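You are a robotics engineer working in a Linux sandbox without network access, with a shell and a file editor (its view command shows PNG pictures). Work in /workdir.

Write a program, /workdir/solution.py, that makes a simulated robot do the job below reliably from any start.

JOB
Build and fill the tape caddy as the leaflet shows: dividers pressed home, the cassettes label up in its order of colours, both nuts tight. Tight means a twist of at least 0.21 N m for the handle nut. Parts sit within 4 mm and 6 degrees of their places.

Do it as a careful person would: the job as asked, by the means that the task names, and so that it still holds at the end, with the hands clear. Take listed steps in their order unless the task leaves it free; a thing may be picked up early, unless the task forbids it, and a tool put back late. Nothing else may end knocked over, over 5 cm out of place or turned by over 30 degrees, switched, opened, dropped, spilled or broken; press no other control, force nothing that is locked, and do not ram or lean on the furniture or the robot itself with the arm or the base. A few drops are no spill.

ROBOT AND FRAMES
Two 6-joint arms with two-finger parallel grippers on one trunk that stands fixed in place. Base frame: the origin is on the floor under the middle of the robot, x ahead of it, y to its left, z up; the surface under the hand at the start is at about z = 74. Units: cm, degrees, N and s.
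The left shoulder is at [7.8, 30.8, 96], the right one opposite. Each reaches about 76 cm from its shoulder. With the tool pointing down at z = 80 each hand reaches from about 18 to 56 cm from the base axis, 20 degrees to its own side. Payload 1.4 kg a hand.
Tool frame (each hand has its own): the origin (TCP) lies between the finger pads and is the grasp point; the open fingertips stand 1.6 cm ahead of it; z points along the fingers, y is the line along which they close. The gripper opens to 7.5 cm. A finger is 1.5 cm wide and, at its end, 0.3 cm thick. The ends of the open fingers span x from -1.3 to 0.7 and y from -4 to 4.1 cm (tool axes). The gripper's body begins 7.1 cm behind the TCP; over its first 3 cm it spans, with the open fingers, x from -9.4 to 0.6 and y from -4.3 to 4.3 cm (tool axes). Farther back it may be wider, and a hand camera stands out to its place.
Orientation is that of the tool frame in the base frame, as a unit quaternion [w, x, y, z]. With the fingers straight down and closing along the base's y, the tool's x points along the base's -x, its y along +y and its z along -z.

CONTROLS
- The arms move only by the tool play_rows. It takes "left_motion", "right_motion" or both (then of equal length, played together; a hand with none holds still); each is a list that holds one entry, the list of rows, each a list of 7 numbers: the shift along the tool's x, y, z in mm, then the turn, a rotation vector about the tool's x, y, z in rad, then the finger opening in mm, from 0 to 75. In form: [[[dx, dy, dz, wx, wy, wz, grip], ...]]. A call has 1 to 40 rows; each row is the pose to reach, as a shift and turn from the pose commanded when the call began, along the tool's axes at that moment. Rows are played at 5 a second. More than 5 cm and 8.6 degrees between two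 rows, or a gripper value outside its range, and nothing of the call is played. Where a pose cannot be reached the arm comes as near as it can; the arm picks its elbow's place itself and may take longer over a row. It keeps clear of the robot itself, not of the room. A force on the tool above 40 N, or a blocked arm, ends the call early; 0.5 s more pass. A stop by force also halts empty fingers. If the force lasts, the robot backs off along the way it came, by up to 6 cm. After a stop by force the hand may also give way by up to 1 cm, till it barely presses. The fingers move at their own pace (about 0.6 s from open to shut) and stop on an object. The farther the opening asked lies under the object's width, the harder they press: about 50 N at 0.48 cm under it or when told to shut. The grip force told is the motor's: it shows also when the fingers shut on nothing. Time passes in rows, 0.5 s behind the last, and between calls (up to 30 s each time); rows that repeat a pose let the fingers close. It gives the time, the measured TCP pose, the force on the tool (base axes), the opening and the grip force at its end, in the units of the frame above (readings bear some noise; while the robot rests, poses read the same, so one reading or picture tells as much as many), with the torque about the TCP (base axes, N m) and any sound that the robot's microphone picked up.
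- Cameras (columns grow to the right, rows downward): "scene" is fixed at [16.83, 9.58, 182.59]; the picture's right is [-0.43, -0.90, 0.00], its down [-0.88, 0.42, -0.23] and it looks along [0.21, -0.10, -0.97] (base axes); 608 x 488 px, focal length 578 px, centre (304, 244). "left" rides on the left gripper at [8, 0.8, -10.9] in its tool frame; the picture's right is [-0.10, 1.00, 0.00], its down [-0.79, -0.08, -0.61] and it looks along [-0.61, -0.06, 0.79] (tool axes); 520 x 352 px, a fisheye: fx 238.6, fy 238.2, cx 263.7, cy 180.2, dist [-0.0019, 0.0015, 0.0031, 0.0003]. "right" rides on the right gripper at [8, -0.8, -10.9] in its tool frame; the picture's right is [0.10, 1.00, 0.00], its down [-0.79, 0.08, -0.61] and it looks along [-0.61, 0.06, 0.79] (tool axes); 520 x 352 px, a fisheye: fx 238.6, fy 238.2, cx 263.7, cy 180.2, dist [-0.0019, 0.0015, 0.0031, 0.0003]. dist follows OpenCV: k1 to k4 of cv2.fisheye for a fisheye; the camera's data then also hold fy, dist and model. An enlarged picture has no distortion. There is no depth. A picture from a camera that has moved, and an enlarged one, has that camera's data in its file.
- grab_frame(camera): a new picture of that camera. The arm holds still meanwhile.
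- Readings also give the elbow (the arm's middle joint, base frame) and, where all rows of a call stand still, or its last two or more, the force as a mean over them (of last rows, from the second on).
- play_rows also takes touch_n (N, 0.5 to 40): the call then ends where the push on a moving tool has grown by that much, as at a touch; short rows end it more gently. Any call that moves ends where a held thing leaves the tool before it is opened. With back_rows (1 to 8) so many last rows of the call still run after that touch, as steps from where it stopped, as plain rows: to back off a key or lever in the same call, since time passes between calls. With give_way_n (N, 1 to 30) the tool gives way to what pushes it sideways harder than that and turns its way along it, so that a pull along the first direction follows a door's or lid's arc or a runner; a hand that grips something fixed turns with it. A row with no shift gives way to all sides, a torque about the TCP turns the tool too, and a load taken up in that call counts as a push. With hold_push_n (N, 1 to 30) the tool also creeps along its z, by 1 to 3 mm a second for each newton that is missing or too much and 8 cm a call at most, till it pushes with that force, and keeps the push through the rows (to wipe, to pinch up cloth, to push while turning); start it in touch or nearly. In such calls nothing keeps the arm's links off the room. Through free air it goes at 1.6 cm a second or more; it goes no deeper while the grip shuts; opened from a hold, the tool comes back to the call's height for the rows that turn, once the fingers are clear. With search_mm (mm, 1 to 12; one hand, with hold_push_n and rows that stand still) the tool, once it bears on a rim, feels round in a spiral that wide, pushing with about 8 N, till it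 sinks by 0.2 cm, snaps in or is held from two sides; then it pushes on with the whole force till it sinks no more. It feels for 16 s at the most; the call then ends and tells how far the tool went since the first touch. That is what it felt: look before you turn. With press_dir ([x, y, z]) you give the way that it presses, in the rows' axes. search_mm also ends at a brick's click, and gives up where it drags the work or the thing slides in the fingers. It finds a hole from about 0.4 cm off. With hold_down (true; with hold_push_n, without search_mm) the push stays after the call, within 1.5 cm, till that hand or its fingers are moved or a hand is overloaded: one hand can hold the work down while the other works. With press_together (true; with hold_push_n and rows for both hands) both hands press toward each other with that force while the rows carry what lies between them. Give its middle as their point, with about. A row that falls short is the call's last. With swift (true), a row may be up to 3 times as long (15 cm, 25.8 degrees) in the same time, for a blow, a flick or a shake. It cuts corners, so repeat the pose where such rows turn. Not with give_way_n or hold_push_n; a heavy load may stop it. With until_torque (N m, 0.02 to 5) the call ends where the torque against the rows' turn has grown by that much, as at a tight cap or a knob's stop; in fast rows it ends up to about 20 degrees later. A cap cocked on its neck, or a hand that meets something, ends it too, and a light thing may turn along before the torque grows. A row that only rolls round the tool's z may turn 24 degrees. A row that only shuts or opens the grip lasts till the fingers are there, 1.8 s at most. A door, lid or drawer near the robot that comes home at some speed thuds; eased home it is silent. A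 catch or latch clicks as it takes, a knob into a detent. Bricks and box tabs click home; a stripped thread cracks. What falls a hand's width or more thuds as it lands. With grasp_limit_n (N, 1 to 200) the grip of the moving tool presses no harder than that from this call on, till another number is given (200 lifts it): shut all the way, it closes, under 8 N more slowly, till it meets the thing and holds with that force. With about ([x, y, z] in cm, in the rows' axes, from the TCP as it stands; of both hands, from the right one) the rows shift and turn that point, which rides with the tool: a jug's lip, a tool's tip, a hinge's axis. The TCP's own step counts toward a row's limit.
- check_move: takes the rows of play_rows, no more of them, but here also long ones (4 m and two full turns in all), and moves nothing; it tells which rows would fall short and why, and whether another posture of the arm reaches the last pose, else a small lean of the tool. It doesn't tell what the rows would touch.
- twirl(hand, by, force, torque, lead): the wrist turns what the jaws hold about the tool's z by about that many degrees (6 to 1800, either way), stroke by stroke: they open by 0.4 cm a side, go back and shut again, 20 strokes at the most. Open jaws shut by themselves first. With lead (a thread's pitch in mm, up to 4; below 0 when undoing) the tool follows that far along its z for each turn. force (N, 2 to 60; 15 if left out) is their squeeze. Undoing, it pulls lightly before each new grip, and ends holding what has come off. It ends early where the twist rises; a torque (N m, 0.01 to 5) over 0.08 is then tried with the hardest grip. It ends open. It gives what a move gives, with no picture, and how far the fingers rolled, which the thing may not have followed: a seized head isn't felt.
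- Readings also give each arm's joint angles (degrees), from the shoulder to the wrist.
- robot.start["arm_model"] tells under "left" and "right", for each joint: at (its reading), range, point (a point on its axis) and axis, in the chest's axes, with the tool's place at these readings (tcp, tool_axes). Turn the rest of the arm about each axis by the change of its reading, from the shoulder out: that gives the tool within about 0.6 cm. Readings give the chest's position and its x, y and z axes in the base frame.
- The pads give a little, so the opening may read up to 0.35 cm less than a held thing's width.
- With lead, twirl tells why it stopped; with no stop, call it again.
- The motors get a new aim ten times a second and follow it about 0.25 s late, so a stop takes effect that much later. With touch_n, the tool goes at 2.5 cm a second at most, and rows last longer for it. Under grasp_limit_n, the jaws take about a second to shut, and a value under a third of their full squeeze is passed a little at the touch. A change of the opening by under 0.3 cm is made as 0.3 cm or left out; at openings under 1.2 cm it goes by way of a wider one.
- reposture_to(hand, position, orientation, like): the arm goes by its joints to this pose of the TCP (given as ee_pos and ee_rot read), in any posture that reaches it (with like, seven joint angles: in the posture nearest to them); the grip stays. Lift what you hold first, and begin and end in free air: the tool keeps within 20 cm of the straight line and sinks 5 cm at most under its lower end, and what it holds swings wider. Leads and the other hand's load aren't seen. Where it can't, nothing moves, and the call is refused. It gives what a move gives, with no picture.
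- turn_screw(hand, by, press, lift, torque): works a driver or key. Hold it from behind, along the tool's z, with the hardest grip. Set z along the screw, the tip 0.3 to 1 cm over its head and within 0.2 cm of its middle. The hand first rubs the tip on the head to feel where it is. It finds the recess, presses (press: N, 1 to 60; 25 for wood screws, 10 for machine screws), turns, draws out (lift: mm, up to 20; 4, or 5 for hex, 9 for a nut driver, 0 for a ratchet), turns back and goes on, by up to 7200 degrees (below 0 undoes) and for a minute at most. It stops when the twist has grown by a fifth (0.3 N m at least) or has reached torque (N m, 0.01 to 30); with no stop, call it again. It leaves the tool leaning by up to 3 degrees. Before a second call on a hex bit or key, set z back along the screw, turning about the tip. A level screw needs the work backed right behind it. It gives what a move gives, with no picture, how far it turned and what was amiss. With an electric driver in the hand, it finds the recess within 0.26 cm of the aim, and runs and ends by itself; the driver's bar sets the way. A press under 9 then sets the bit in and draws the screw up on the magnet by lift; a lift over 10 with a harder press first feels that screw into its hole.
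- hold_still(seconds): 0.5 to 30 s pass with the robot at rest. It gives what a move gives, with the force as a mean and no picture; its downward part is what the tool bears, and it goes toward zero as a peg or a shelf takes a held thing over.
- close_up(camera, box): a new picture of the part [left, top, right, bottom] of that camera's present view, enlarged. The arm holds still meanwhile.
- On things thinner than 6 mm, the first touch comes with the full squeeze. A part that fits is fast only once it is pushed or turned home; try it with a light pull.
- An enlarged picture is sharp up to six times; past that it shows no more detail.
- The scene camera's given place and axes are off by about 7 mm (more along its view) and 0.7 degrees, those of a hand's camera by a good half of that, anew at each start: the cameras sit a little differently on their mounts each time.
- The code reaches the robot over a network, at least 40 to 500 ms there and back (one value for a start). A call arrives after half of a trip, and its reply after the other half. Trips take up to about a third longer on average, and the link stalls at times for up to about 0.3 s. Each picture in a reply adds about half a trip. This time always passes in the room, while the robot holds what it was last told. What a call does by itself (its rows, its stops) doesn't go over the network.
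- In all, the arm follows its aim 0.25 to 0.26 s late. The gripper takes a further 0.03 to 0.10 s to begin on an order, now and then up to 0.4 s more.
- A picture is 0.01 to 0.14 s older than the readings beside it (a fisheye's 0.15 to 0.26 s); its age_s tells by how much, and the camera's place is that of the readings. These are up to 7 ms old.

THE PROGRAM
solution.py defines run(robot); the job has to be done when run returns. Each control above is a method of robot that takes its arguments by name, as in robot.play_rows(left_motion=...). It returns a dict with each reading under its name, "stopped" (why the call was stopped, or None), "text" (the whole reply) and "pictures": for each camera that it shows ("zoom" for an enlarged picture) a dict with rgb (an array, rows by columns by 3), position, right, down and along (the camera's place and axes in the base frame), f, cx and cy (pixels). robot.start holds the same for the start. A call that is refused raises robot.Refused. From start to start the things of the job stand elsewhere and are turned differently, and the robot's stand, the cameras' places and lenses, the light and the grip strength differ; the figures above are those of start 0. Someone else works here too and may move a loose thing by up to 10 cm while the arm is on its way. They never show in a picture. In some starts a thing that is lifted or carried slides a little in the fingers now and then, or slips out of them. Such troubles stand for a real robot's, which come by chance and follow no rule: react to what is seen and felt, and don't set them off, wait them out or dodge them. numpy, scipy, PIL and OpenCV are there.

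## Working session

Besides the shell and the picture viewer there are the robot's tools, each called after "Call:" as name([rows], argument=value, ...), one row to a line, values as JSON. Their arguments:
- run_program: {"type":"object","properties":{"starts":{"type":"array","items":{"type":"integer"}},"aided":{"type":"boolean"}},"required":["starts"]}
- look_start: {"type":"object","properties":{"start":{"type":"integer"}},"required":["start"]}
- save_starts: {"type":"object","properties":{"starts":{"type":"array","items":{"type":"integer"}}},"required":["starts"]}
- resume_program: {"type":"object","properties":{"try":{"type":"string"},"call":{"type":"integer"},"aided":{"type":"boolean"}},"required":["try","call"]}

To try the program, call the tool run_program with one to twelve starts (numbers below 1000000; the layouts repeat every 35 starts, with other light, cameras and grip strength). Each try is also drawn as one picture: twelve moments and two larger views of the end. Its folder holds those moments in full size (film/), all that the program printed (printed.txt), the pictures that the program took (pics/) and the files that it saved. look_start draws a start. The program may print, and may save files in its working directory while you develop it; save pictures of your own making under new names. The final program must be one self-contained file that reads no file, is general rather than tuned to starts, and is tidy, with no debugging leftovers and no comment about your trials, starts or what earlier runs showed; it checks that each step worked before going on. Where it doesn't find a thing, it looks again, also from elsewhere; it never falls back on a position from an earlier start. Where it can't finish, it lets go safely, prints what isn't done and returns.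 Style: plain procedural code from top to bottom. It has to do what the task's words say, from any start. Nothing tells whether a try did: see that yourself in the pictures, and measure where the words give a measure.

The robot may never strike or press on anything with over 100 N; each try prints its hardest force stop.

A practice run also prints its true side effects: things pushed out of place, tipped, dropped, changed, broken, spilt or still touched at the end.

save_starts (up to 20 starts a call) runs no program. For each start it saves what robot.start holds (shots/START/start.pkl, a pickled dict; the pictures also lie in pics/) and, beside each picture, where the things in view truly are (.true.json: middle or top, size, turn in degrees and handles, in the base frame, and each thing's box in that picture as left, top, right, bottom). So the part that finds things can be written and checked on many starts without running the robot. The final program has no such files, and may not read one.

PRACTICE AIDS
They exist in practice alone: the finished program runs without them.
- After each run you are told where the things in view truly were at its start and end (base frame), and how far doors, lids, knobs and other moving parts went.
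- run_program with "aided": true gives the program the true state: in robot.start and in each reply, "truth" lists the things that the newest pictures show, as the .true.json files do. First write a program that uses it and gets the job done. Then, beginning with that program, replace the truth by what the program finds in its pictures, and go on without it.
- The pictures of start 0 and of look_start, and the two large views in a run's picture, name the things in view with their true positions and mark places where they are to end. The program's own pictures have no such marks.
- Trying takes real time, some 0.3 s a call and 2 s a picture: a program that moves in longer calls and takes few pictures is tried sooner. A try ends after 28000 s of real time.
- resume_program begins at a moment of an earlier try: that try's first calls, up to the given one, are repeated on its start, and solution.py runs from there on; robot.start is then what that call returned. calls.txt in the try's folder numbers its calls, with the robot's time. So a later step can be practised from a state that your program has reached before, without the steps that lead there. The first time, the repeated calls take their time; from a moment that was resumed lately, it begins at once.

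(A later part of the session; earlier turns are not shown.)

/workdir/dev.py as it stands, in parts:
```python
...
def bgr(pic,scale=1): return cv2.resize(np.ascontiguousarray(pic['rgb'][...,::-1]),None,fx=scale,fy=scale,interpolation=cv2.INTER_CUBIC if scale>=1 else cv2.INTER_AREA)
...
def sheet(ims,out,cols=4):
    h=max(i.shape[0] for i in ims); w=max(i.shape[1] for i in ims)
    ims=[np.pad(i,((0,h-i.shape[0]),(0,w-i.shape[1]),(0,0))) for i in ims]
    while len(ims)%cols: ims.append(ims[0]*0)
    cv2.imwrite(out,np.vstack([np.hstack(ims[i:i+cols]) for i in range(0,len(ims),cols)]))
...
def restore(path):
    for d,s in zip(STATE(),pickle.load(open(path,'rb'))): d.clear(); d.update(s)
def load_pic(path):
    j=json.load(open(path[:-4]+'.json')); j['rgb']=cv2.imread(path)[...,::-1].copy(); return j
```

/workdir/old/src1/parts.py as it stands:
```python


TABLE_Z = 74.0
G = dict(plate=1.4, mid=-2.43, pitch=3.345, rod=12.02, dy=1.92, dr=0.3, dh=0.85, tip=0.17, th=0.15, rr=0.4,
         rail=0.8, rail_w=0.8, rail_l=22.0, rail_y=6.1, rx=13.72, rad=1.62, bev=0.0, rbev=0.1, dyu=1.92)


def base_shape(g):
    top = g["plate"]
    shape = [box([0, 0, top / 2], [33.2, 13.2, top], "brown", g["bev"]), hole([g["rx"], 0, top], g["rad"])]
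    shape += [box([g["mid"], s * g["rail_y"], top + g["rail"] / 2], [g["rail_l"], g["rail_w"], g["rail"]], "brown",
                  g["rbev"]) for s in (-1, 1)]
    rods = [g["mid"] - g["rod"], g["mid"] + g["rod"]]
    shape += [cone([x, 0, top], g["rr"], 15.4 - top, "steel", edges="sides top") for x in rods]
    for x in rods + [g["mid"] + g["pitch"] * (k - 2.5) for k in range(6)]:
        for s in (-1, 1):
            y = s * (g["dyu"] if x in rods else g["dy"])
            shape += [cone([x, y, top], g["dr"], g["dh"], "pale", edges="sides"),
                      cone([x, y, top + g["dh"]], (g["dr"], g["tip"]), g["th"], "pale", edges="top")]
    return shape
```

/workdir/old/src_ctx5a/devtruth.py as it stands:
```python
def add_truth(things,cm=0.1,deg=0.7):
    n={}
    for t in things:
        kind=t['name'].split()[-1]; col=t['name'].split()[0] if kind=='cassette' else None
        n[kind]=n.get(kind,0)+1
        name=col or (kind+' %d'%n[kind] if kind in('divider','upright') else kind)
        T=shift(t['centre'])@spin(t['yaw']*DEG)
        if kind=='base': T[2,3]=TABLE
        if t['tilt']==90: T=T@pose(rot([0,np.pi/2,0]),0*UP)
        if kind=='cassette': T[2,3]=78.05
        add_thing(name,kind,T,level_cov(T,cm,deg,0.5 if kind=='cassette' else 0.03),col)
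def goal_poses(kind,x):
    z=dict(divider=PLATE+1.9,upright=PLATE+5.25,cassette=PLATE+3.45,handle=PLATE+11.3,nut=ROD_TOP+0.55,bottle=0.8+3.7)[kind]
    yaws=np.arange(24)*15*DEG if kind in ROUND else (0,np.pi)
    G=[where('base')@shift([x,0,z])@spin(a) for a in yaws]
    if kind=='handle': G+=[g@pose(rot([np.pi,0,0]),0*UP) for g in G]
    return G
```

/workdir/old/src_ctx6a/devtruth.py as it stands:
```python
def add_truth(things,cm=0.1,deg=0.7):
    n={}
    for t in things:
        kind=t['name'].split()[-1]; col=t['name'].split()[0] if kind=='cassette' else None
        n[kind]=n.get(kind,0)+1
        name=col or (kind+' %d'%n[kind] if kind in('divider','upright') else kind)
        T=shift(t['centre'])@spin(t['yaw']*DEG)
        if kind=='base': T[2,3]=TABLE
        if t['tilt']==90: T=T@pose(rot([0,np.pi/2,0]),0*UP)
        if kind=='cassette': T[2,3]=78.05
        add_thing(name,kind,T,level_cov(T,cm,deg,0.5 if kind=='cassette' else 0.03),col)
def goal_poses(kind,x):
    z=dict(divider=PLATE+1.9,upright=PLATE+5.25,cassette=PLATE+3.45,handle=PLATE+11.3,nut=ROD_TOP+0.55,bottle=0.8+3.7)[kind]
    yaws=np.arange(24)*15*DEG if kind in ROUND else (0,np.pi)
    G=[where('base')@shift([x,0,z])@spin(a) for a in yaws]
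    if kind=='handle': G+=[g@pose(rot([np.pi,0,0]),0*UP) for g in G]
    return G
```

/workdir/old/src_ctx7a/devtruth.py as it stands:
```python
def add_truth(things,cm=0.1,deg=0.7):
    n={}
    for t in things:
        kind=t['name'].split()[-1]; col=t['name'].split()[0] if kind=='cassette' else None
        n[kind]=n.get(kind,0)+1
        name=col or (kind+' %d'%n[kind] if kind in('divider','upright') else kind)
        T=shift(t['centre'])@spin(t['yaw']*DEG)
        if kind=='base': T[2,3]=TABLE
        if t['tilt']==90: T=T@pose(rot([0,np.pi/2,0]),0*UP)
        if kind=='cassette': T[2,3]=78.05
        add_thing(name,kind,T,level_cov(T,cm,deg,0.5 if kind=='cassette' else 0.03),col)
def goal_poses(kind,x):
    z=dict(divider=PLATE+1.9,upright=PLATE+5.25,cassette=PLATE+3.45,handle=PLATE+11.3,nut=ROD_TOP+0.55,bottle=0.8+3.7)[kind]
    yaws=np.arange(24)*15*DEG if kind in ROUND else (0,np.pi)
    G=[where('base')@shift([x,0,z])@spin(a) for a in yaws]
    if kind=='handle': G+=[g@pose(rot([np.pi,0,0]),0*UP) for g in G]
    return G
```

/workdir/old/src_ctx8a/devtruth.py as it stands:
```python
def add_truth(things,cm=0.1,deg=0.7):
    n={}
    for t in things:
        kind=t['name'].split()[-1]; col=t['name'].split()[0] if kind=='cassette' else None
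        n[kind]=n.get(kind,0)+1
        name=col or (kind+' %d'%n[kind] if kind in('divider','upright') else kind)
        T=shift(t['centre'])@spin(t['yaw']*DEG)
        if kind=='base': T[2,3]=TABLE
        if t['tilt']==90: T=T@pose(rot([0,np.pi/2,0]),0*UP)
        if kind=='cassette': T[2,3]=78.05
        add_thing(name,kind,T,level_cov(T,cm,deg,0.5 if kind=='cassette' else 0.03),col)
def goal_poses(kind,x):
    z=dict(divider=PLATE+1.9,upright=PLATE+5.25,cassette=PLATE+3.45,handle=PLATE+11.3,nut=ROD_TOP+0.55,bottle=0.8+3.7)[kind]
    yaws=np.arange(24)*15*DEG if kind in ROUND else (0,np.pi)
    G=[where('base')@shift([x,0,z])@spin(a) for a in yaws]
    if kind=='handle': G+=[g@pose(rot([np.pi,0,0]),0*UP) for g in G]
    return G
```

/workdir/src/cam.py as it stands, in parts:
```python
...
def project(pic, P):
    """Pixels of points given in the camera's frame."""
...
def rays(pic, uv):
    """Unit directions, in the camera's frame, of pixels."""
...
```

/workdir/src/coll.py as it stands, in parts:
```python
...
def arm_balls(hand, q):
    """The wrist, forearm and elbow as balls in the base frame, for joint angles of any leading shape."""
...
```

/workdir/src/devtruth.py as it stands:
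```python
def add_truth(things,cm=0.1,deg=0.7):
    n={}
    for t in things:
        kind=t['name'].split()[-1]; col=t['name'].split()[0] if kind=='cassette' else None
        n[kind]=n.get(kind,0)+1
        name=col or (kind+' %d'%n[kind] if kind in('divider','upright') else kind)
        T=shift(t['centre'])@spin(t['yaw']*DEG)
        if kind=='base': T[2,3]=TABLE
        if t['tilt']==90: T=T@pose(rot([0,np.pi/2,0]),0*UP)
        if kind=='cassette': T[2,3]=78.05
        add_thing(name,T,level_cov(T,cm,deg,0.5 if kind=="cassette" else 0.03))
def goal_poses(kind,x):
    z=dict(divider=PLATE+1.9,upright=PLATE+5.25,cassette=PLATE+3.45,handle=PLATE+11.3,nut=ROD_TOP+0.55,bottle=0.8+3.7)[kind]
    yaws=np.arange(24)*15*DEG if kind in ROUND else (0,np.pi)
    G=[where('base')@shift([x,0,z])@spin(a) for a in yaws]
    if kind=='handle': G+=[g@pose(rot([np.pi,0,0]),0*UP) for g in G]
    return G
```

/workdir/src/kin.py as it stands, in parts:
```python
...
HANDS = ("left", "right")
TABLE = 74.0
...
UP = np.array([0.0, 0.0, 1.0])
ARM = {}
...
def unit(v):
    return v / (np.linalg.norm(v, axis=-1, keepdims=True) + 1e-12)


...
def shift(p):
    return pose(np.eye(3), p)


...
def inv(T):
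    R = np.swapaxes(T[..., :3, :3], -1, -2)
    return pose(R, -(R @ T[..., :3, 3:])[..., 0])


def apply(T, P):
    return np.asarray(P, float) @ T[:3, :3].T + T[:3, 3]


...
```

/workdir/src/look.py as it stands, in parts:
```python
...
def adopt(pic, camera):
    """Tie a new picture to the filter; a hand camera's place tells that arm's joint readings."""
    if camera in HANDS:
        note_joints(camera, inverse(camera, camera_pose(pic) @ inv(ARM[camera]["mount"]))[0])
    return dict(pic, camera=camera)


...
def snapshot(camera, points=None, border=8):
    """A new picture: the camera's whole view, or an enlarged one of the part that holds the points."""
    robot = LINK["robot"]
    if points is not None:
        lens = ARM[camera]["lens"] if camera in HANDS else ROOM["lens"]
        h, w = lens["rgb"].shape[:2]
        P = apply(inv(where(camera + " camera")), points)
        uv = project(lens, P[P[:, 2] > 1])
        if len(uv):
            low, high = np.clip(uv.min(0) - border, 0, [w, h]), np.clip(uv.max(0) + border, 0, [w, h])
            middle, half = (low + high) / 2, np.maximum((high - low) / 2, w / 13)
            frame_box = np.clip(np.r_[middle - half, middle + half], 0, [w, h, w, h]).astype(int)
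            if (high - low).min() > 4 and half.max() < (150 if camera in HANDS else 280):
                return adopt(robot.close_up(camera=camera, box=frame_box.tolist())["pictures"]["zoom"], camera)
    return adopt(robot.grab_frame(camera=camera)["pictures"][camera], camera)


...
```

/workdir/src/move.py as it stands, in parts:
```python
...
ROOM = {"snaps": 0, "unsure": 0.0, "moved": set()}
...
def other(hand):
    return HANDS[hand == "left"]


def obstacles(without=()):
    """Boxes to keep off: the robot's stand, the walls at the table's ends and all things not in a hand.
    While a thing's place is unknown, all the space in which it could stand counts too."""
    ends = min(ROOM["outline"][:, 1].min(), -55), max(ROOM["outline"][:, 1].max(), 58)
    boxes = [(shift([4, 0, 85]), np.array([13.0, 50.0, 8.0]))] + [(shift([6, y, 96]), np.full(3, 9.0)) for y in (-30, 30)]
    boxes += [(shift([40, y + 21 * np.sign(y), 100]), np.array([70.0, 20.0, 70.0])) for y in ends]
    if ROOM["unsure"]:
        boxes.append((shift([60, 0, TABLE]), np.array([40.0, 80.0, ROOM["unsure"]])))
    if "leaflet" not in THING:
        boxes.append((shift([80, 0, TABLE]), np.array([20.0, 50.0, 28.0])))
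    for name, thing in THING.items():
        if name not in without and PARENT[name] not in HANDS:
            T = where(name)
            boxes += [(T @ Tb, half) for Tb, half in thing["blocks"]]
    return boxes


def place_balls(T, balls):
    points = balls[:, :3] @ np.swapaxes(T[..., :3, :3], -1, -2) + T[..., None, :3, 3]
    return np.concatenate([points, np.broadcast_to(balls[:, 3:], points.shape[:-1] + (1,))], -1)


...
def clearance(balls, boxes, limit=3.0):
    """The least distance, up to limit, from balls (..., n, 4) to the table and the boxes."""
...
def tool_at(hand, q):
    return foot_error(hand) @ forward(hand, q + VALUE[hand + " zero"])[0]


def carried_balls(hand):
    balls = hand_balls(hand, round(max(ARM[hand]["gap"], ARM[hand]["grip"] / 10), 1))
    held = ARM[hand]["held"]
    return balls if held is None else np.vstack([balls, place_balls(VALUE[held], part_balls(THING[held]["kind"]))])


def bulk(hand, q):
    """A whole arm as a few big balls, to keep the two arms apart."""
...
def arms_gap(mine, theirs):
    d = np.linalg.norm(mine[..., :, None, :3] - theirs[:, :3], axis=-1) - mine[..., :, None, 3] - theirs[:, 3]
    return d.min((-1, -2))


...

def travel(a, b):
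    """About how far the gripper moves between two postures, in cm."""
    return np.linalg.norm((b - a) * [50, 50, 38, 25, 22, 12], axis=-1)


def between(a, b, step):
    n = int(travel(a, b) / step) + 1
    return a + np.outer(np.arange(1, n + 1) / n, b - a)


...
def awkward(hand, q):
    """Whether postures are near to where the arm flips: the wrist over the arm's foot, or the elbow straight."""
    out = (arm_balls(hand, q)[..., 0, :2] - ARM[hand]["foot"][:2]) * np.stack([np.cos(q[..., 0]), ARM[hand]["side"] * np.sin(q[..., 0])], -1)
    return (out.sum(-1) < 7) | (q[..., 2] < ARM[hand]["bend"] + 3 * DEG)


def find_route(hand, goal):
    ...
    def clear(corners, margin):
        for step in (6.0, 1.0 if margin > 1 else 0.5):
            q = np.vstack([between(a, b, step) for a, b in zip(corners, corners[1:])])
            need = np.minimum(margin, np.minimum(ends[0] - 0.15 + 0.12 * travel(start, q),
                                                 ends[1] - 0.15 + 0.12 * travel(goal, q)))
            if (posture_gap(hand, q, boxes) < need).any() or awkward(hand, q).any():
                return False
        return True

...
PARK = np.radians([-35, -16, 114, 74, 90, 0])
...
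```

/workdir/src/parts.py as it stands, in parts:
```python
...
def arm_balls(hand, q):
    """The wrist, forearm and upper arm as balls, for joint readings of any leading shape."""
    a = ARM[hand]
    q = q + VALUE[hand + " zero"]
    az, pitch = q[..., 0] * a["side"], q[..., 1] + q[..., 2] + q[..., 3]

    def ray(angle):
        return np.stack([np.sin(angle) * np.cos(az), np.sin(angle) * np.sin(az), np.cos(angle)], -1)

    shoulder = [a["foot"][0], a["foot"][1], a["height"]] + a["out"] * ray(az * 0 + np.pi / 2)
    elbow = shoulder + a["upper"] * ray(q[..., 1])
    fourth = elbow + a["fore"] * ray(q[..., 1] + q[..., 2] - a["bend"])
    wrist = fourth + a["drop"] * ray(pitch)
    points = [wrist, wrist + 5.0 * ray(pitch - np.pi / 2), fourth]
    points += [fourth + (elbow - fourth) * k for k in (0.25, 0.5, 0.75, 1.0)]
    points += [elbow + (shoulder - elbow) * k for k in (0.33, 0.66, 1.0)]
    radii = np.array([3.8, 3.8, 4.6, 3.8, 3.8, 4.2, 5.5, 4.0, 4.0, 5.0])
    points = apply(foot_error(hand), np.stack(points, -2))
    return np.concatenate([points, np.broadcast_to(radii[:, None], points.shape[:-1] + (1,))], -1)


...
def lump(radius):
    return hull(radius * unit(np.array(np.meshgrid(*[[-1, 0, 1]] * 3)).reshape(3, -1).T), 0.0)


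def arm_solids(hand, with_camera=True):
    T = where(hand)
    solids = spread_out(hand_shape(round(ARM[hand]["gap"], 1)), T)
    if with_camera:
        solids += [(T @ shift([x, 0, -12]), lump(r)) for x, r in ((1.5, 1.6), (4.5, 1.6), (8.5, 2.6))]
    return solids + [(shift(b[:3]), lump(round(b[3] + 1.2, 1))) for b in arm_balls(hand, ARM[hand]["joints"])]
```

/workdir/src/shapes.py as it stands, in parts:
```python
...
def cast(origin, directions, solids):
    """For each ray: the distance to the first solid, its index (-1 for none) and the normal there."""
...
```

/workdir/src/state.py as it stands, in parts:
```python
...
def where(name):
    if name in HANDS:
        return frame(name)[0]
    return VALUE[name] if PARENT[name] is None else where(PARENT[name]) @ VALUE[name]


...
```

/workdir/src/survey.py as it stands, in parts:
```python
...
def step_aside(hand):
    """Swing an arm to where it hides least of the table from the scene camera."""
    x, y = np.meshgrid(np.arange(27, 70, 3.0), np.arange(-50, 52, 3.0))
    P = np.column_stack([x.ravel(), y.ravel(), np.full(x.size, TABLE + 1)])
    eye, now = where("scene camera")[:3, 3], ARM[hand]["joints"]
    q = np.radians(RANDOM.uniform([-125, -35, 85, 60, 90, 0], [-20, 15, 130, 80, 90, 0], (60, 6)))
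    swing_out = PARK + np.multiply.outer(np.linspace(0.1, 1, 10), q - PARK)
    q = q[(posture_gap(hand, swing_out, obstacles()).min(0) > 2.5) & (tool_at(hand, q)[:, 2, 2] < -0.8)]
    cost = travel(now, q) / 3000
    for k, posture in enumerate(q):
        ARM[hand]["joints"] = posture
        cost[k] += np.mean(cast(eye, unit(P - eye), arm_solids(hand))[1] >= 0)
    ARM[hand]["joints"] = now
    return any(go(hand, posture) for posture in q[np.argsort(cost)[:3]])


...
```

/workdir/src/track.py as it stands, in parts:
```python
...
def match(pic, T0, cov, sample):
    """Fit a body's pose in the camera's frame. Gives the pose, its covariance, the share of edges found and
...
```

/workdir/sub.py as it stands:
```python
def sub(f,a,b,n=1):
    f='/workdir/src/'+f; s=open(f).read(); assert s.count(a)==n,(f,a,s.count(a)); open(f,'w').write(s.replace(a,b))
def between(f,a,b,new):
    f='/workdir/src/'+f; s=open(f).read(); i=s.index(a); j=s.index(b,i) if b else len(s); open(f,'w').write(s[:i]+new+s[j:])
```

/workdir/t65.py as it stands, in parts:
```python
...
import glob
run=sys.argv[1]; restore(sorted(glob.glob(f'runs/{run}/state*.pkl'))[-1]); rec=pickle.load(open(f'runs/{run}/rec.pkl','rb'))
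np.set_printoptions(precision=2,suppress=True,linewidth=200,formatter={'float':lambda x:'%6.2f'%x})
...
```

```bash
cd /workdir && cat dev.py; cat src/kin.py | sed -n 60,164p; cd runs/027_start16; ls pics | grep -E "^3[5-9][0-9]_.*png" | tr '\n' ' '; ls state*
```

```text
import sys,pickle,json,os,time
MODS='kin state cam shapes parts track look find move plan goal survey act fit screw job'.split()+os.environ.get('MORE','').split()
for _m in MODS:
    exec(compile(open(f'/workdir/src/{_m}.py').read(),f'/workdir/src/{_m}.py','exec'))
np.set_printoptions(precision=3,suppress=True,linewidth=200)
def shot(s): return pickle.load(open(f'/workdir/shots/{s}/start.pkl','rb'))
def bgr(pic,scale=1): return cv2.resize(np.ascontiguousarray(pic['rgb'][...,::-1]),None,fx=scale,fy=scale,interpolation=cv2.INTER_CUBIC if scale>=1 else cv2.INTER_AREA)
def dots(im,uv,scale=1,col=(0,0,255),r=14):
    for u in uv: cv2.circle(im,(int(((u[0]+.5)*scale-.5)*16),int(((u[1]+.5)*scale-.5)*16)),r,col,-1,cv2.LINE_AA,4)
    return im
def draw(pic,names=None,scale=1,im=None,col=(0,0,255),step=7.0):
    if im is None: im=bgr(pic,scale)
    for n in names or THING:
        T=relative(pic['camera']+' camera',n)[0]
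        m=edge_samples(pic,T,THING[n]['shape'],surroundings(pic,[n]),step)
        dots(im,project(pic,apply(T,m['X'])),scale,col)
    return im
def sheet(ims,out,cols=4):
    h=max(i.shape[0] for i in ims); w=max(i.shape[1] for i in ims)
    ims=[np.pad(i,((0,h-i.shape[0]),(0,w-i.shape[1]),(0,0))) for i in ims]
    while len(ims)%cols: ims.append(ims[0]*0)
    cv2.imwrite(out,np.vstack([np.hstack(ims[i:i+cols]) for i in range(0,len(ims),cols)]))
def truth_of(s):
    out=[]
    for c in ('scene','right','left'):
        for t in json.load(open(f'/workdir/shots/{s}/pics/000_{c}.true.json'))['things']:
            if not any(t['centre']==o['centre'] for o in out): out.append(t)
    return out
exec(open('/workdir/src/devtruth.py').read())
def load_state(path='/workdir/v/state0.pkl'):
    for d,s in zip((VALUE,BLOCK,PARENT,THING,FILTER,ARM),pickle.load(open(path,'rb'))): d.clear(); d.update(s)
def sync(l):
    for h in HANDS: note_joints(h,inverse(h,read_pose(l['r'],h))[0]); ARM[h]['gap']=l['r'][h+'_finger_gap']
    return adopt(l['pic'],l['cam'])
def all_points(pic,T,shape,step=12.0):
    P=[]
    for Ts,s in spread_out(shape,T):
        if s['edges']:
            for p,t in outline(s,inv(Ts)[:3,3],step*np.linalg.norm(Ts[:3,3])/pic['f']): P.append(apply(Ts,p))
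    return np.vstack(P)
def fit_geometry(views,g,names,rounds=(10,8,6,5,4,3,3),sd=0.3):
    from scipy.spatial import cKDTree
    for reach in rounds:
        H=np.eye(len(names))/sd**2; b=np.zeros(len(names)); store=[]; allm=[]
        for v in views:
            pic,T=v['pic'],v['T']; make=lambda g:part_shape(v['kind'],v['colour'],g)
            m=edge_samples(pic,T,make(g),v['others'],12.0)
            if len(m['X'])<6: store.append(None); continue
            found,trust,J=edge_offsets(pic,T,m,reach)
            P=apply(T,m['X']); K=[]
            for n in names:
                Q=all_points(pic,T,make({**g,n:g[n]+1e-3})); d,i=cKDTree(Q).query(P)
                k=np.sum((project(pic,Q[i])-project(pic,P))*m['across'],1)/1e-3; k[d>0.02]=0; K.append(k)
            K=np.array(K).T
            w=trust/(1+(found/(0.4*reach))**2)**2/3
            pr=np.linalg.inv(v['cov'])
            A=J.T@(J*w[:,None])+pr; Bm=J.T@(K*w[:,None]); a=J.T@(w*found)-pr@offset(v['T0'],T)
            H+=K.T@(K*w[:,None])-Bm.T@np.linalg.solve(A,Bm); b+=K.T@(w*found)-Bm.T@np.linalg.solve(A,a)
            store.append((A,Bm,a)); allm.append(found[trust>0.3])
        d=np.linalg.solve(H,b)
        for n,x in zip(names,d): g[n]+=x
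        for v,s in zip(views,store):
            if s is not None: v['T']=moved(v['T'],np.linalg.solve(s[0],s[2]-s[1]@d))
    print('mad %.2f'%np.median(np.abs(np.concatenate(allm))),' '.join('%s=%.3f(%.3f)'%(n,g[n],s) for n,s in zip(names,np.sqrt(np.diag(np.linalg.inv(H))))))
    return g
def view_of(pic,n):
    T,H,cov=relative(pic['camera']+' camera',n)
    return dict(pic=pic,T=T,T0=T,cov=cov+variances(0.01,0.03),others=surroundings(pic,[n]),kind=THING[n]['kind'],colour=THING[n]['colour'],name=n)
def survey(s,run='012'):
    d=pickle.load(open(f'/workdir/runs/{run}_start{s}/survey.pkl','rb')); THING.clear(); start_filter(d['start']); return d['pics']
def enter(l):
    for h in HANDS: note_joints(h,l['joints'][h])
    return l['pic']

def log(*w): print(*[('%.3g'%x if isinstance(x,float) else x) for x in w])
def fake_zoom(pics):
    def snap(camera,points=None,border=8):
        if points is None: return pics[0]
        P=apply(inv(where(camera+' camera')),points)
        inside=[p for p in pics[1:] if in_view(p,project(p,P),1).all()]
        return dict(inside[0] if inside else pics[0])
    return snap
STATE=lambda:(VALUE,BLOCK,PARENT,THING,FILTER,ARM,ROOM,LAST_SEEN)
def restore(path):
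    for d,s in zip(STATE(),pickle.load(open(path,'rb'))): d.clear(); d.update(s)
def load_pic(path):
    j=json.load(open(path[:-4]+'.json')); j['rgb']=cv2.imread(path)[...,::-1].copy(); return j


FLIP = np.diag([1.0, -1.0, -1.0, 1.0])


def inv(T):
    R = np.swapaxes(T[..., :3, :3], -1, -2)
    return pose(R, -(R @ T[..., :3, 3:])[..., 0])


def apply(T, P):
    return np.asarray(P, float) @ T[:3, :3].T + T[:3, 3]


def moved(T, d):
    """T shifted by d[:3] and turned by d[3:], both in its own axes."""
    return T @ pose(rot(d[3:]), d[:3])


def offset(T0, T):
    d = inv(T0) @ T
    return np.r_[d[:3, 3], rotvec(d[:3, :3])]


def adjoint(T):
    A = np.zeros((6, 6))
    A[:3, :3] = A[3:, 3:] = T[:3, :3]
    A[:3, 3:] = np.cross(np.eye(3), T[:3, 3]) @ T[:3, :3]
    return A


def read_pose(reply, hand):
    w, x, y, z = reply[hand + "_ee_rot"]
    return pose(Rotation.from_quat([x, y, z, w]).as_matrix(), reply[hand + "_ee_pos"])


def load_arms(start):
    """Link lengths and joint ranges, from the robot's own arm model."""
    chest = np.array(start["chest position"], float)
    for hand in HANDS:
        m = start["arm_model"][hand]
        used = [0, 1, 3, 4, 5, 6]
        q = np.radians(np.array(m["at"])[used])
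        P = np.array(m["point"], float)[used] + chest
        A = unit(np.array(m["axis"], float)[used])
        u, _, vt = np.linalg.svd(np.array(m["tool_axes"], float).T)
        tool = pose(u @ vt, np.array(m["tcp"]) + chest)
        wrist = P[4] + A[4] * np.dot(P[5] - P[4], A[4])
        fore = P[3] - P[2]
        screws = np.zeros((6, 4, 4))
        screws[:, :3, :3], screws[:, :3, 3] = np.cross(np.eye(3), A[:, None]), np.cross(P, A)
        ARM[hand] = dict(
            q=q, P=P, A=A, screws=screws, tool=tool, side=A[0][2], foot=P[0],
            range=np.radians(np.array(m["range"])[used]), out=np.linalg.norm((P[1] - P[0])[:2]), height=P[1][2],
            upper=np.linalg.norm(P[2] - P[1]), fore=np.linalg.norm(fore),
            bend=q[1] + q[2] - np.arctan2(np.linalg.norm(fore[:2]), fore[2]),
            drop=np.linalg.norm(wrist - P[3]), wrist=apply(inv(tool), wrist))


def forward(hand, q):
    """Tool pose, joint points and joint axes at joint angles q of any leading shape."""
    a = ARM[hand]
    T, points, axes = np.eye(4), [], []
    for j, K in enumerate(a["screws"]):
        turn = (q[..., j] - a["q"][j])[..., None, None]
        T = T @ (np.eye(4) + np.sin(turn) * K + (1 - np.cos(turn)) * (K @ K))
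        points.append(T[..., :3, :3] @ a["P"][j] + T[..., :3, 3])
        axes.append(T[..., :3, :3] @ a["A"][j])
    return T @ a["tool"], np.stack(points, -2), np.stack(axes, -2)


def inverse(hand, T, zero=0.0):
    """Joint readings for tool poses of any leading shape, and the degrees left to the nearest limit."""
    a = ARM[hand]
    R = T[..., :3, :3]
    W = T[..., :3, 3] + R @ a["wrist"] - a["foot"] * [1, 1, 0]
    az = np.arctan2(W[..., 1], W[..., 0])
    c, s = np.cos(az), np.sin(az)
    z, x = R[..., 2], R[..., 0]
    zr, zn = z[..., 0] * c + z[..., 1] * s, -z[..., 0] * s + z[..., 1] * c
    pitch = np.arctan2(zr, z[..., 2]) % (2 * np.pi)
    r = np.hypot(W[..., 0], W[..., 1]) - a["drop"] * np.sin(pitch) - a["out"]
    h = W[..., 2] - a["drop"] * np.cos(pitch) - a["height"]
    d = np.hypot(r, h)
    elbow = np.arccos(np.clip((d * d - a["upper"] ** 2 - a["fore"] ** 2) / (2 * a["upper"] * a["fore"]), -1, 1))
    q2 = np.arctan2(r, h) - np.arctan2(a["fore"] * np.sin(elbow), a["upper"] + a["fore"] * np.cos(elbow))
    q3 = elbow + a["bend"]
    ahead = np.stack([-np.cos(pitch) * c, -np.cos(pitch) * s, np.sin(pitch)], -1)
    roll = np.arctan2(-np.sum(x * np.cross(ahead, z), -1), -np.sum(x * ahead, -1))
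    q = np.stack([az * a["side"], q2, q3, pitch - q2 - q3,
                  np.pi / 2 - a["side"] * np.arcsin(np.clip(zn, -1, 1)), -a["side"] * roll], -1) - zero
    room = np.degrees(np.minimum(q - a["range"][:, 0], a["range"][:, 1] - q).min(-1))
    return q, np.minimum(room, (a["upper"] + a["fore"] - d) * 6)


def gravity_torques(hand, q):
    """The joints' load from the arm's own weight, in N m."""
    T, P, A = forward(hand, q)
    masses = [((P[1] + P[2]) / 2, 1.0, 2), ((P[2] + P[3]) / 2, 0.9, 3), (0.3 * P[3] + 0.7 * P[4], 0.45, 4),
              (apply(T, [-4.4, 0, -15]), 0.4, 5), (apply(T, [-4.0, 0, -9]), 0.7, 6)]
    torque = np.zeros(6)
    for centre, mass, joints in masses:
        arm = centre - P[:joints]
        torque[:joints] += 0.0981 * mass * (A[:joints, 1] * arm[:, 0] - A[:joints, 0] * arm[:, 1])
    return torque
351_right.png 352_zoom.png 370_zoom.png 371_zoom.png 372_zoom.png 377_zoom.png 379_left.png 384_left.png 389_zoom.png 390_zoom.png 391_zoom.png 392_zoom.png 393_zoom.png 394_zoom.png 395_zoom.png 398_zoom.png state0053.pkl
state0151.pkl
state0247.pkl
state0326.pkl
state0531.pkl
state0733.pkl
state0939.pkl
state1145.pkl
state1349.pkl
state1548.pkl
state1755.pkl
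state1944.pkl
state2141.pkl
state2142.pkl
```

```bash
cd /workdir && export OMP_NUM_THREADS=1 OPENBLAS_NUM_THREADS=1 && cat > t70.py <<'E'
exec(open('dev.py').read())
import glob,re
def maskim(pic,scale=0.7):
    h,w=pic['rgb'].shape[:2]; u,v=np.meshgrid(np.arange(0,w,2),np.arange(0,h,2))
    d=rays(pic,np.column_stack([u.ravel(),v.ravel()]).astype(float)); view=inv(where('scene camera'))
    sol=[(view@T,s) for hd in HANDS for T,s in arm_solids(hd)]
    m=(cast(0*UP,unit(d),sol)[1]>=0).reshape(u.shape).astype(np.uint8); m=cv2.resize(m,(w,h),interpolation=0)
    im=bgr(pic); cs,_=cv2.findContours(m,cv2.RETR_LIST,cv2.CHAIN_APPROX_SIMPLE); cv2.drawContours(im,cs,-1,(0,0,255),1)
    for hd in HANDS:
        B=arm_balls(hd,ARM[hd]['joints']); P=apply(view,B[:,:3]); uv=project(pic,P)
        for p,x,r in zip(P,uv,B[:,3]): cv2.circle(im,(int(x[0]),int(x[1])),int(r*pic['f']/p[2]),(0,255,255),1)
    return cv2.resize(im,None,fx=scale,fy=scale,interpolation=cv2.INTER_AREA)
ims=[]
for run in sys.argv[1:]:
    calls=[l.split() for l in open(f'runs/{run}/calls.txt') if re.match(r'\d',l)]
    shots_=[int(c[0]) for c in calls if c[3] in('close_up','grab_frame')]
    files=sorted([f for f in glob.glob(f'runs/{run}/pics/*.png') if '/000_' not in f],key=lambda f:int(f.split('/')[-1].split('_')[0]))
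    print(len(shots_),len(files))
    for st in sorted(glob.glob(f'runs/{run}/state*.pkl'))[1:]:
        n=int(st[-8:-4])
        if n+1 in shots_:
            restore(st); pic=adopt(load_pic(files[shots_.index(n+1)]),'scene')
            if pic['position'][2]>150 and any(travel(ARM[h]['joints'],PARK)>20 for h in ['right']): ims.append(maskim(pic))
print(len(ims))
sheet(ims[int(os.environ.get('A',0))::int(os.environ.get('S',1))][:9],'v/m.png',3)
E
S=2 python t70.py 027_start16 027_start15
```

```text
969 969
557 557
25
```

View /workdir/v/m.png

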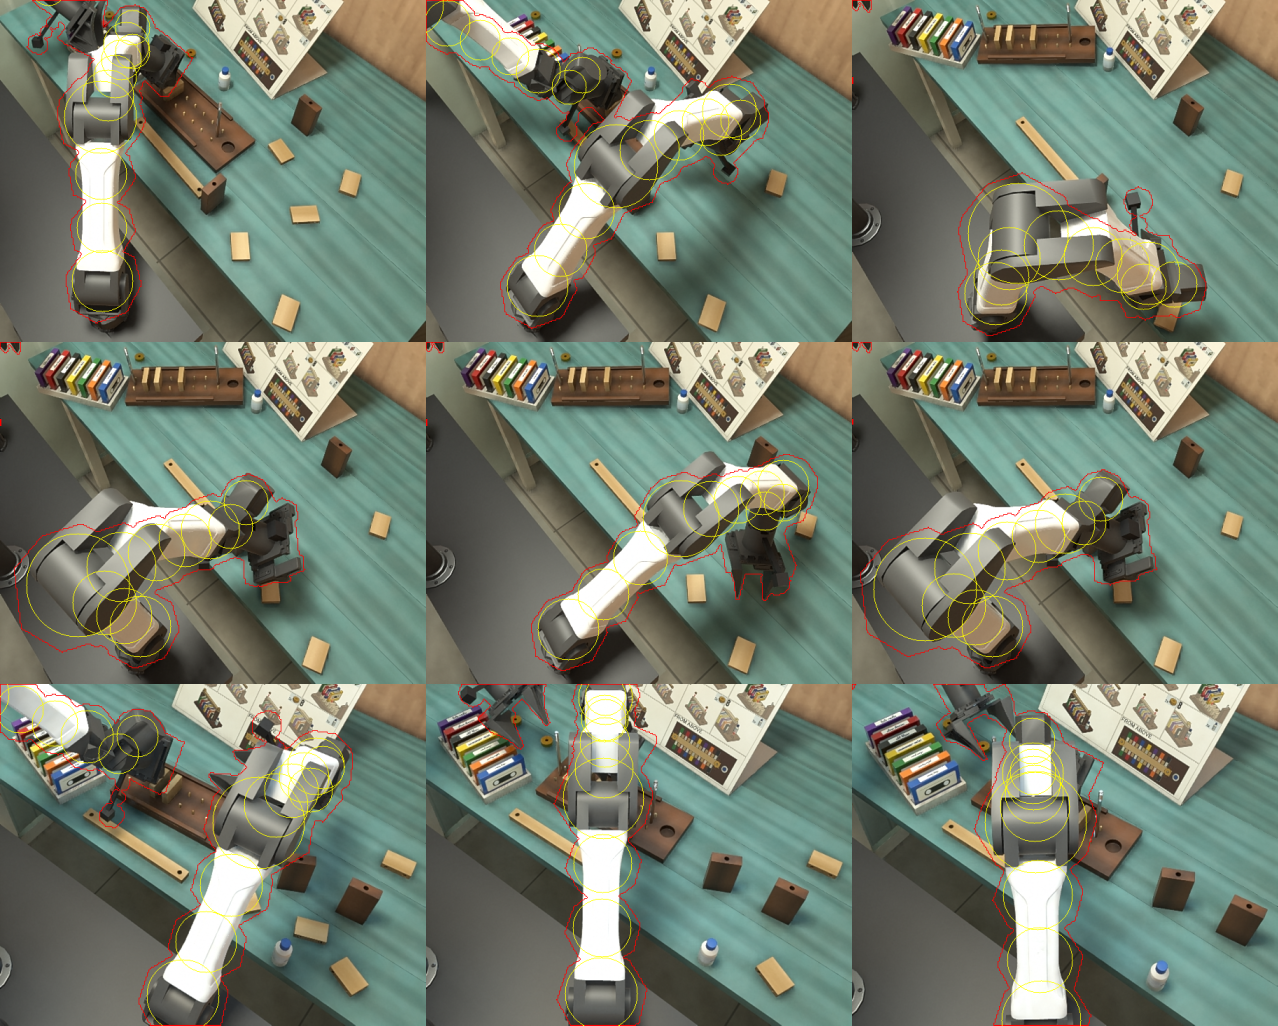

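```bash
cd /workdir && export OMP_NUM_THREADS=1 OPENBLAS_NUM_THREADS=1 && cp -r src old/src_ctx9a && python - <<'E'
from sub import *
sub('parts.py','''    points = [wrist, wrist + 5.0 * ray(pitch - np.pi / 2), fourth]
    points += [fourth + (elbow - fourth) * k for k in (0.25, 0.5, 0.75, 1.0)]
    points += [elbow + (shoulder - elbow) * k for k in (0.33, 0.66, 1.0)]
    radii = np.array([3.8, 3.8, 4.6, 3.8, 3.8, 4.2, 5.5, 4.0, 4.0, 5.0])''','''    points = [wrist, wrist + 5.0 * ray(pitch - np.pi / 2)]
    points += [fourth - back * ray(q[..., 1] + q[..., 2]) for back in (0, 6, 12, 18)]
    points += [elbow + (shoulder - elbow) * k for k in (0, 0.33, 0.66, 1.0)]
    radii = np.array([3.8, 3.8, 4.6, 3.8, 4.0, 5.6, 5.5, 4.0, 4.0, 5.0])''')
sub('parts.py','''    return solids + [(shift(b[:3]), lump(round(b[3] + 1.2, 1))) for b in arm_balls(hand, ARM[hand]["joints"])]''',
'''    balls = arm_balls(hand, ARM[hand]["joints"])
    return solids + [(shift(b[:3]), lump(round(b[3] + 1.2, 1))) for b in (*balls, *(balls[2:-1] + balls[3:]) / 2)]''')
E
S=2 python t70.py 027_start16 027_start15; grep -n "posture_gap\|unsure" src/{look,find,move,plan,goal,survey,act,fit,screw,job}.py
```

```text
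969 969
557 557
25
src/look.py:160:    order = order[posture_gap(hand, q[order], obstacles()) > 2.5] if len(order) else order
src/move.py:5:ROOM = {"snaps": 0, "unsure": 0.0, "moved": set()}
src/move.py:19:    if ROOM["unsure"]:
src/move.py:20:        boxes.append((shift([60, 0, TABLE]), np.array([40.0, 80.0, ROOM["unsure"]])))
src/move.py:82:def posture_gap(hand, q, boxes, limit=3.0):
src/move.py:115:    gaps = posture_gap(hand, q + np.multiply.outer([0.15, 0.3, 0.5, 0.75, 1], near - q), boxes)
src/move.py:117:    overhead = posture_gap(hand, solve(hand, up(np.array([[2.0], [5.0], [9.0]])) @ tool_at(hand, near))[0], boxes)
src/move.py:130:    ends = posture_gap(hand, np.array([start, goal]), boxes)
src/move.py:138:            if (posture_gap(hand, q, boxes) < need).any() or awkward(hand, q).any():
src/survey.py:29:    q = q[(posture_gap(hand, swing_out, obstacles()).min(0) > 2.5) & (tool_at(hand, q)[:, 2, 2] < -0.8)]
src/survey.py:75:    before, near, sights = ROOM["unsure"], LAST_SEEN.get(names[0]), []
src/survey.py:76:    ROOM["unsure"] = max(before, 11.0)
src/survey.py:96:    ROOM["unsure"] = before
src/survey.py:102:    old, extra, sights, ROOM["unsure"] = VALUE[name], slack(name, 2.0, 8), [], 17.0
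src/survey.py:122:    ROOM["unsure"] = 0.0
src/survey.py:180:    ROOM.update(lens=LINK["robot"].start["pictures"]["scene"], unsure=11.0)
src/survey.py:198:    ROOM["unsure"] = 0.0
```

View /workdir/v/m.png

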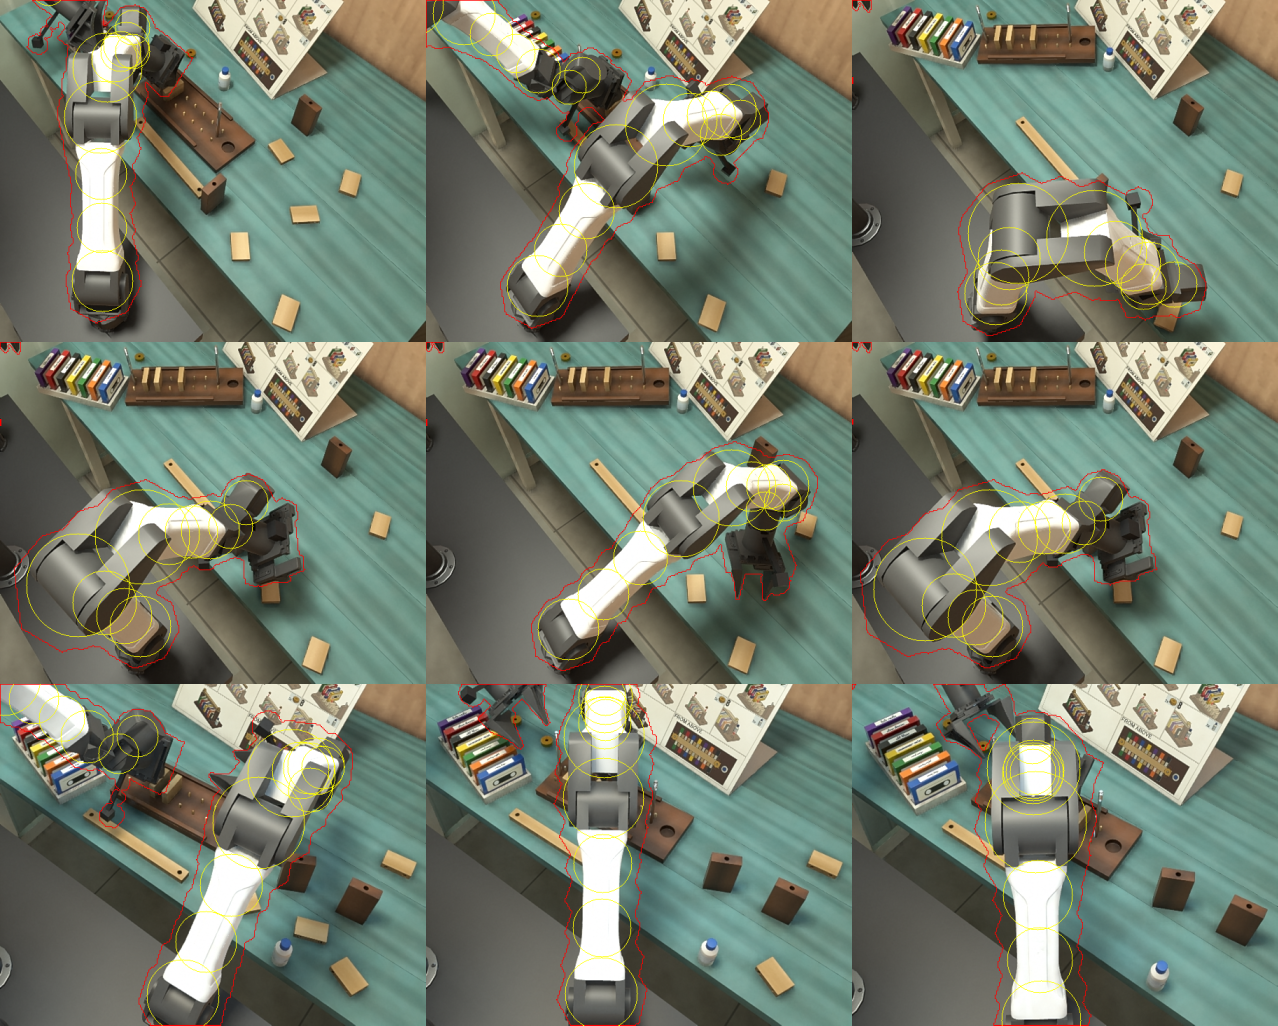

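```bash
cd /workdir && export OMP_NUM_THREADS=1 OPENBLAS_NUM_THREADS=1 && python - <<'E'
from sub import *
sub('move.py','''    """Boxes to keep off: the robot's stand, the walls at the table's ends and all things not in a hand.
    While a thing's place is unknown, all the space in which it could stand counts too."""''',
'''    """Boxes to keep off: the robot's stand, the walls at the table's ends and all things not in a hand."""''')
sub('move.py','''    if ROOM["unsure"]:
        boxes.append((shift([60, 0, TABLE]), np.array([40.0, 80.0, ROOM["unsure"]])))
''','')
between('move.py','def posture_gap(','def travel(','''def posture_gaps(hand, q, boxes):
    """Three clearances of an arm with what it carries: from the boxes, from the other arm, and from the space in
    which a thing could stand while its place is unknown."""
    balls = np.concatenate([place_balls(tool_at(hand, q), carried_balls(hand)), arm_balls(hand, q)[..., :-3, :]], -2)
    theirs = bulk(other(hand), np.array([ARM[other(hand)]["joints"], *ARM[other(hand)]["claims"]])).reshape(-1, 4)
    unsure = [(shift([60, 0, TABLE]), np.array([40.0, 80.0, ROOM["unsure"]]))] if ROOM["unsure"] else []
    return np.stack([clearance(balls, boxes), arms_gap(bulk(hand, q), theirs) - 2.5, clearance(balls, unsure)], -1)


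def posture_gap(hand, q, boxes):
    return posture_gaps(hand, q, boxes).min(-1)


''')
sub('move.py','ends = posture_gap(hand, np.array([start, goal]), boxes)','ends = posture_gaps(hand, np.array([start, goal]), boxes)[:, None] - 0.15')
sub('move.py','''            need = np.minimum(margin, np.minimum(ends[0] - 0.15 + 0.12 * travel(start, q),
                                                 ends[1] - 0.15 + 0.12 * travel(goal, q)))
            if (posture_gap(hand, q, boxes) < need).any() or awkward(hand, q).any():''','''            gone = travel(np.array([start, goal])[:, None], q)[..., None]
            need = np.maximum(ends + 0.12 * gone, np.minimum(ends + 0.28 * margin * gone, 0)).min(0)
            if (posture_gaps(hand, q, boxes) < np.minimum(need, margin)).any() or awkward(hand, q).any():''')
E
cat sim.py t43.py
```

```text
# offline planner-level run of the job: parts teleport
exec(open('dev.py').read())
def load(s):
    room=dict(ROOM); restore(f'v/world{s}.pkl'); ROOM.update(snaps=0,unsure=0.0,planned=[],moved=set()); LAST_SEEN.clear()
    for h in HANDS: ARM[h].update(claims=[],force=np.zeros(3),unrest=[1.0],adrift=False,held=None,joints=PARK.copy())
    for n in list(THING):
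        T=VALUE[n]; par=PARENT[n]
        if kind_of(n)=='nut': T=up(0.75-where(n)[2,3]+74)@where(n)
        add_thing(n,T,level_cov(T,0.1,1),par); THING[n]['oriented']=1.0
    if 'rack' in THING and any(c in THING for c in COLOURS): THING['rack']['shape']=THING['rack']['shape'][:1]
OUT=[]
def log(*w):
    if VERB: print(*[('%.3g'%x if isinstance(x,float) else x) for x in w])
    if w[0]=='PLAN': OUT.append('%s:%s%.1f'%(w[1][:3]+w[1][-1]*w[1][-1].isdigit(),''.join(s[0][0] for s in w[3]),w[2]))
    if w[0] in('FAILED','SHUT IN'): OUT.append('**%s %s**'%w[:2])
    if w[0]=='ASIDE PLAN': OUT.append('<aside %s %s>'%(w[1],w[2]))
VERB=os.environ.get('V')
def check_table(): return True
def search(names): return all(n in THING for n in names)
def pick(name,hand,start,G,width):
    VALUE[name]=start; PARENT[name]=None; ARM[hand]['joints']=solve_exactly(hand,start@G); attach(name,hand); VALUE[name]=inv(G); ARM[hand].update(held=name,gap=width); THING[name]['width']=width; return True
def drop(name,T,parent):
    ARM[PARENT[name]].update(held=None,joints=PARK.copy()); set_block(name,T,variances(0.05,0.3),parent)
def put(name,goal): drop(name,goal,None); return True
def fit(name,seat): drop(name,seat,'base'); return True
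def tighten(name,whim):
    b=best_stroke(name,whim); OUT.append('[%s]'%('%s %.0f/%.0f'%(b[0][0],np.degrees(b[2]-b[3]),np.degrees(np.arccos(-b[1][2,2]))) if b else 'NONE')); return bool(b)
def job(order=COLOURS):
    undone=[n for n in DIVIDERS + UPRIGHTS + list(COLOURS) + ["handle"] + NUTS + ["bottle"] if n in THING]
    miss=[n for n in DIVIDERS + UPRIGHTS + list(COLOURS) + ["handle"] + NUTS + ["bottle"] if n not in THING]
    if miss: OUT.append('(missing %s)'%miss)
    for names,seats,height in steps_for(order):
        names=[n for n in names if n in THING]
        make_room([n for n in undone if n not in names],height)
        left=do_step(names,seats) if names else []
        undone=[n for n in undone if n in left or n not in names]
        if left: OUT.append('**LEFT %s**'%left)
if __name__=='__main__':
  for s in map(int,sys.argv[1:]):
    load(s); OUT.clear(); t0=time.time(); job()
    print(s,where('base')[:2,3].round(),' '.join(OUT),'t %.0f'%(time.time()-t0),flush=True)
__name__='x'; exec(open('sim.py').read())
def top(s,marks=()):
    S=5; im=np.full((80*S,140*S,3),255,np.uint8)
    px=lambda P:np.column_stack([(70-P[:,1])*S,(95-P[:,0])*S]).astype(np.int32)
    cv2.polylines(im,[cv2.convexHull(px(ROOM['outline']))],True,(0,150,0),1)
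    for h in HANDS:
        for r in (55,60,65): cv2.circle(im,tuple(int(v) for v in px(ARM[h]['foot'][None])[0]),r*S,(220,220,220),1)
    for n in THING:
        for T,half in THING[n]['blocks'][:1]:
            P=apply(where(n)@T,np.array(np.meshgrid([-1,1],[-1,1],[-1,1])).reshape(3,-1).T*half)
            cv2.polylines(im,[cv2.convexHull(px(P))],True,(0,0,255) if n in marks else (0,0,0),1)
        if n not in COLOURS: cv2.putText(im,n[0]+n[-1],tuple(int(v) for v in px(where(n)[None,:3,3])[0]),0,0.4,(255,0,0))
    cv2.putText(im,str(s),(5,20),0,0.7,(0,0,0),2); return im
ims=[]
for s,names in ((2,['divider 1','divider 3','handle']),(11,['handle']),(12,[]),(15,['divider 1','divider 5']),(16,['divider 1','divider 4','upright 2','nut 1','bottle']),(19,['upright 1','nut 1','bottle'])):
    load(s); ims.append(top(s,names))
    for n in names:
        kind=THING[n]['kind']; G,w,own=grasps(kind)
        T=np.concatenate([where(n)@spin(a*DEG)@G for a in range(0,360,15 if kind in ROUND else 360)]); w=np.tile(w,len(T)//len(G))
        ok=(np.abs(T[:,2,1])<0.5)&(T[:,2,2]<0.25); T,w=T[ok],w[ok]
        for h in HANDS:
            r=np.isfinite(reach_cost(h,T,PICK_PATH[::2])); 
            if not r.any(): continue
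            t=np.isfinite(crowd_cost(h,T[r],opening_for(kind,w[r]),PICK_PATH,[]))
            res={}
            if t.any():
              for o in THING:
                if o!=n:
                    c=np.isfinite(crowd_cost(h,T[r][t],opening_for(kind,w[r][t]),PICK_PATH,[(where(o)@a,b) for a,b in THING[o]['blocks']]))
                    if c.mean()<0.7: res[o]=int(c.sum())
            print(s,n,where(n)[:3,3].round(1),h,'reach',r.sum(),'table',t.sum(),res,'all',np.isfinite(crowd_cost(h,T[r],opening_for(kind,w[r]),PICK_PATH,obstacles([n]))).sum())
sheet(ims,'v/a.png',2)
```

```bash
cd /workdir && export OMP_NUM_THREADS=1 OPENBLAS_NUM_THREADS=1 && ls v/world*; python t43.py
```

```text
v/world0.pkl
v/world1.pkl
v/world10.pkl
v/world11.pkl
v/world12.pkl
v/world13.pkl
v/world14.pkl
v/world15.pkl
v/world16.pkl
v/world17.pkl
v/world18.pkl
v/world19.pkl
v/world2.pkl
v/world3.pkl
v/world4.pkl
v/world5.pkl
v/world6.pkl
v/world7.pkl
v/world8.pkl
v/world9.pkl
2 divider 1 [51.2 -9.7 74.7] left reach 192 table 26 {} all 21
2 divider 1 [51.2 -9.7 74.7] right reach 842 table 180 {} all 157
2 divider 3 [ 73.4 -19.2  74.7] right reach 168 table 6 {'upright 2': 0} all 0
2 handle [40.6  6.7 74.8] left reach 733 table 199 {} all 127
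2 handle [40.6  6.7 74.8] right reach 437 table 99 {} all 78
15 divider 1 [ 61.9 -22.7  74.7] left reach 14 table 0 {} all 0
15 divider 1 [ 61.9 -22.7  74.7] right reach 426 table 62 {} all 57
15 divider 5 [ 63.2 -43.6  74.7] right reach 219 table 28 {} all 28
16 divider 1 [ 65.5 -40.1  74.7] right reach 364 table 32 {} all 27
16 divider 4 [ 59.6 -23.6  74.7] right reach 669 table 112 {} all 108
16 upright 2 [ 69.2 -21.8  79.2] right reach 312 table 154 {} all 153
16 nut 1 [64.1 15.9 74.8] left reach 2352 table 539 {} all 294
16 nut 1 [64.1 15.9 74.8] right reach 317 table 0 {} all 0
16 bottle [63.2  1.  77.7] left reach 276 table 90 {'base': 50} all 48
16 bottle [63.2  1.  77.7] right reach 262 table 77 {'base': 38} all 38
19 upright 1 [ 63.4 -22.   79.2] left reach 14 table 2 {'base': 0} all 0
19 upright 1 [ 63.4 -22.   79.2] right reach 802 table 436 {'upright 2': 254} all 187
19 nut 1 [61.8 22.7 74.8] left reach 3016 table 1117 {} all 683
19 bottle [67.1 -7.8 77.7] left reach 121 table 9 {'base': 0} all 0
19 bottle [67.1 -7.8 77.7] right reach 261 table 75 {'base': 45} all 43
```

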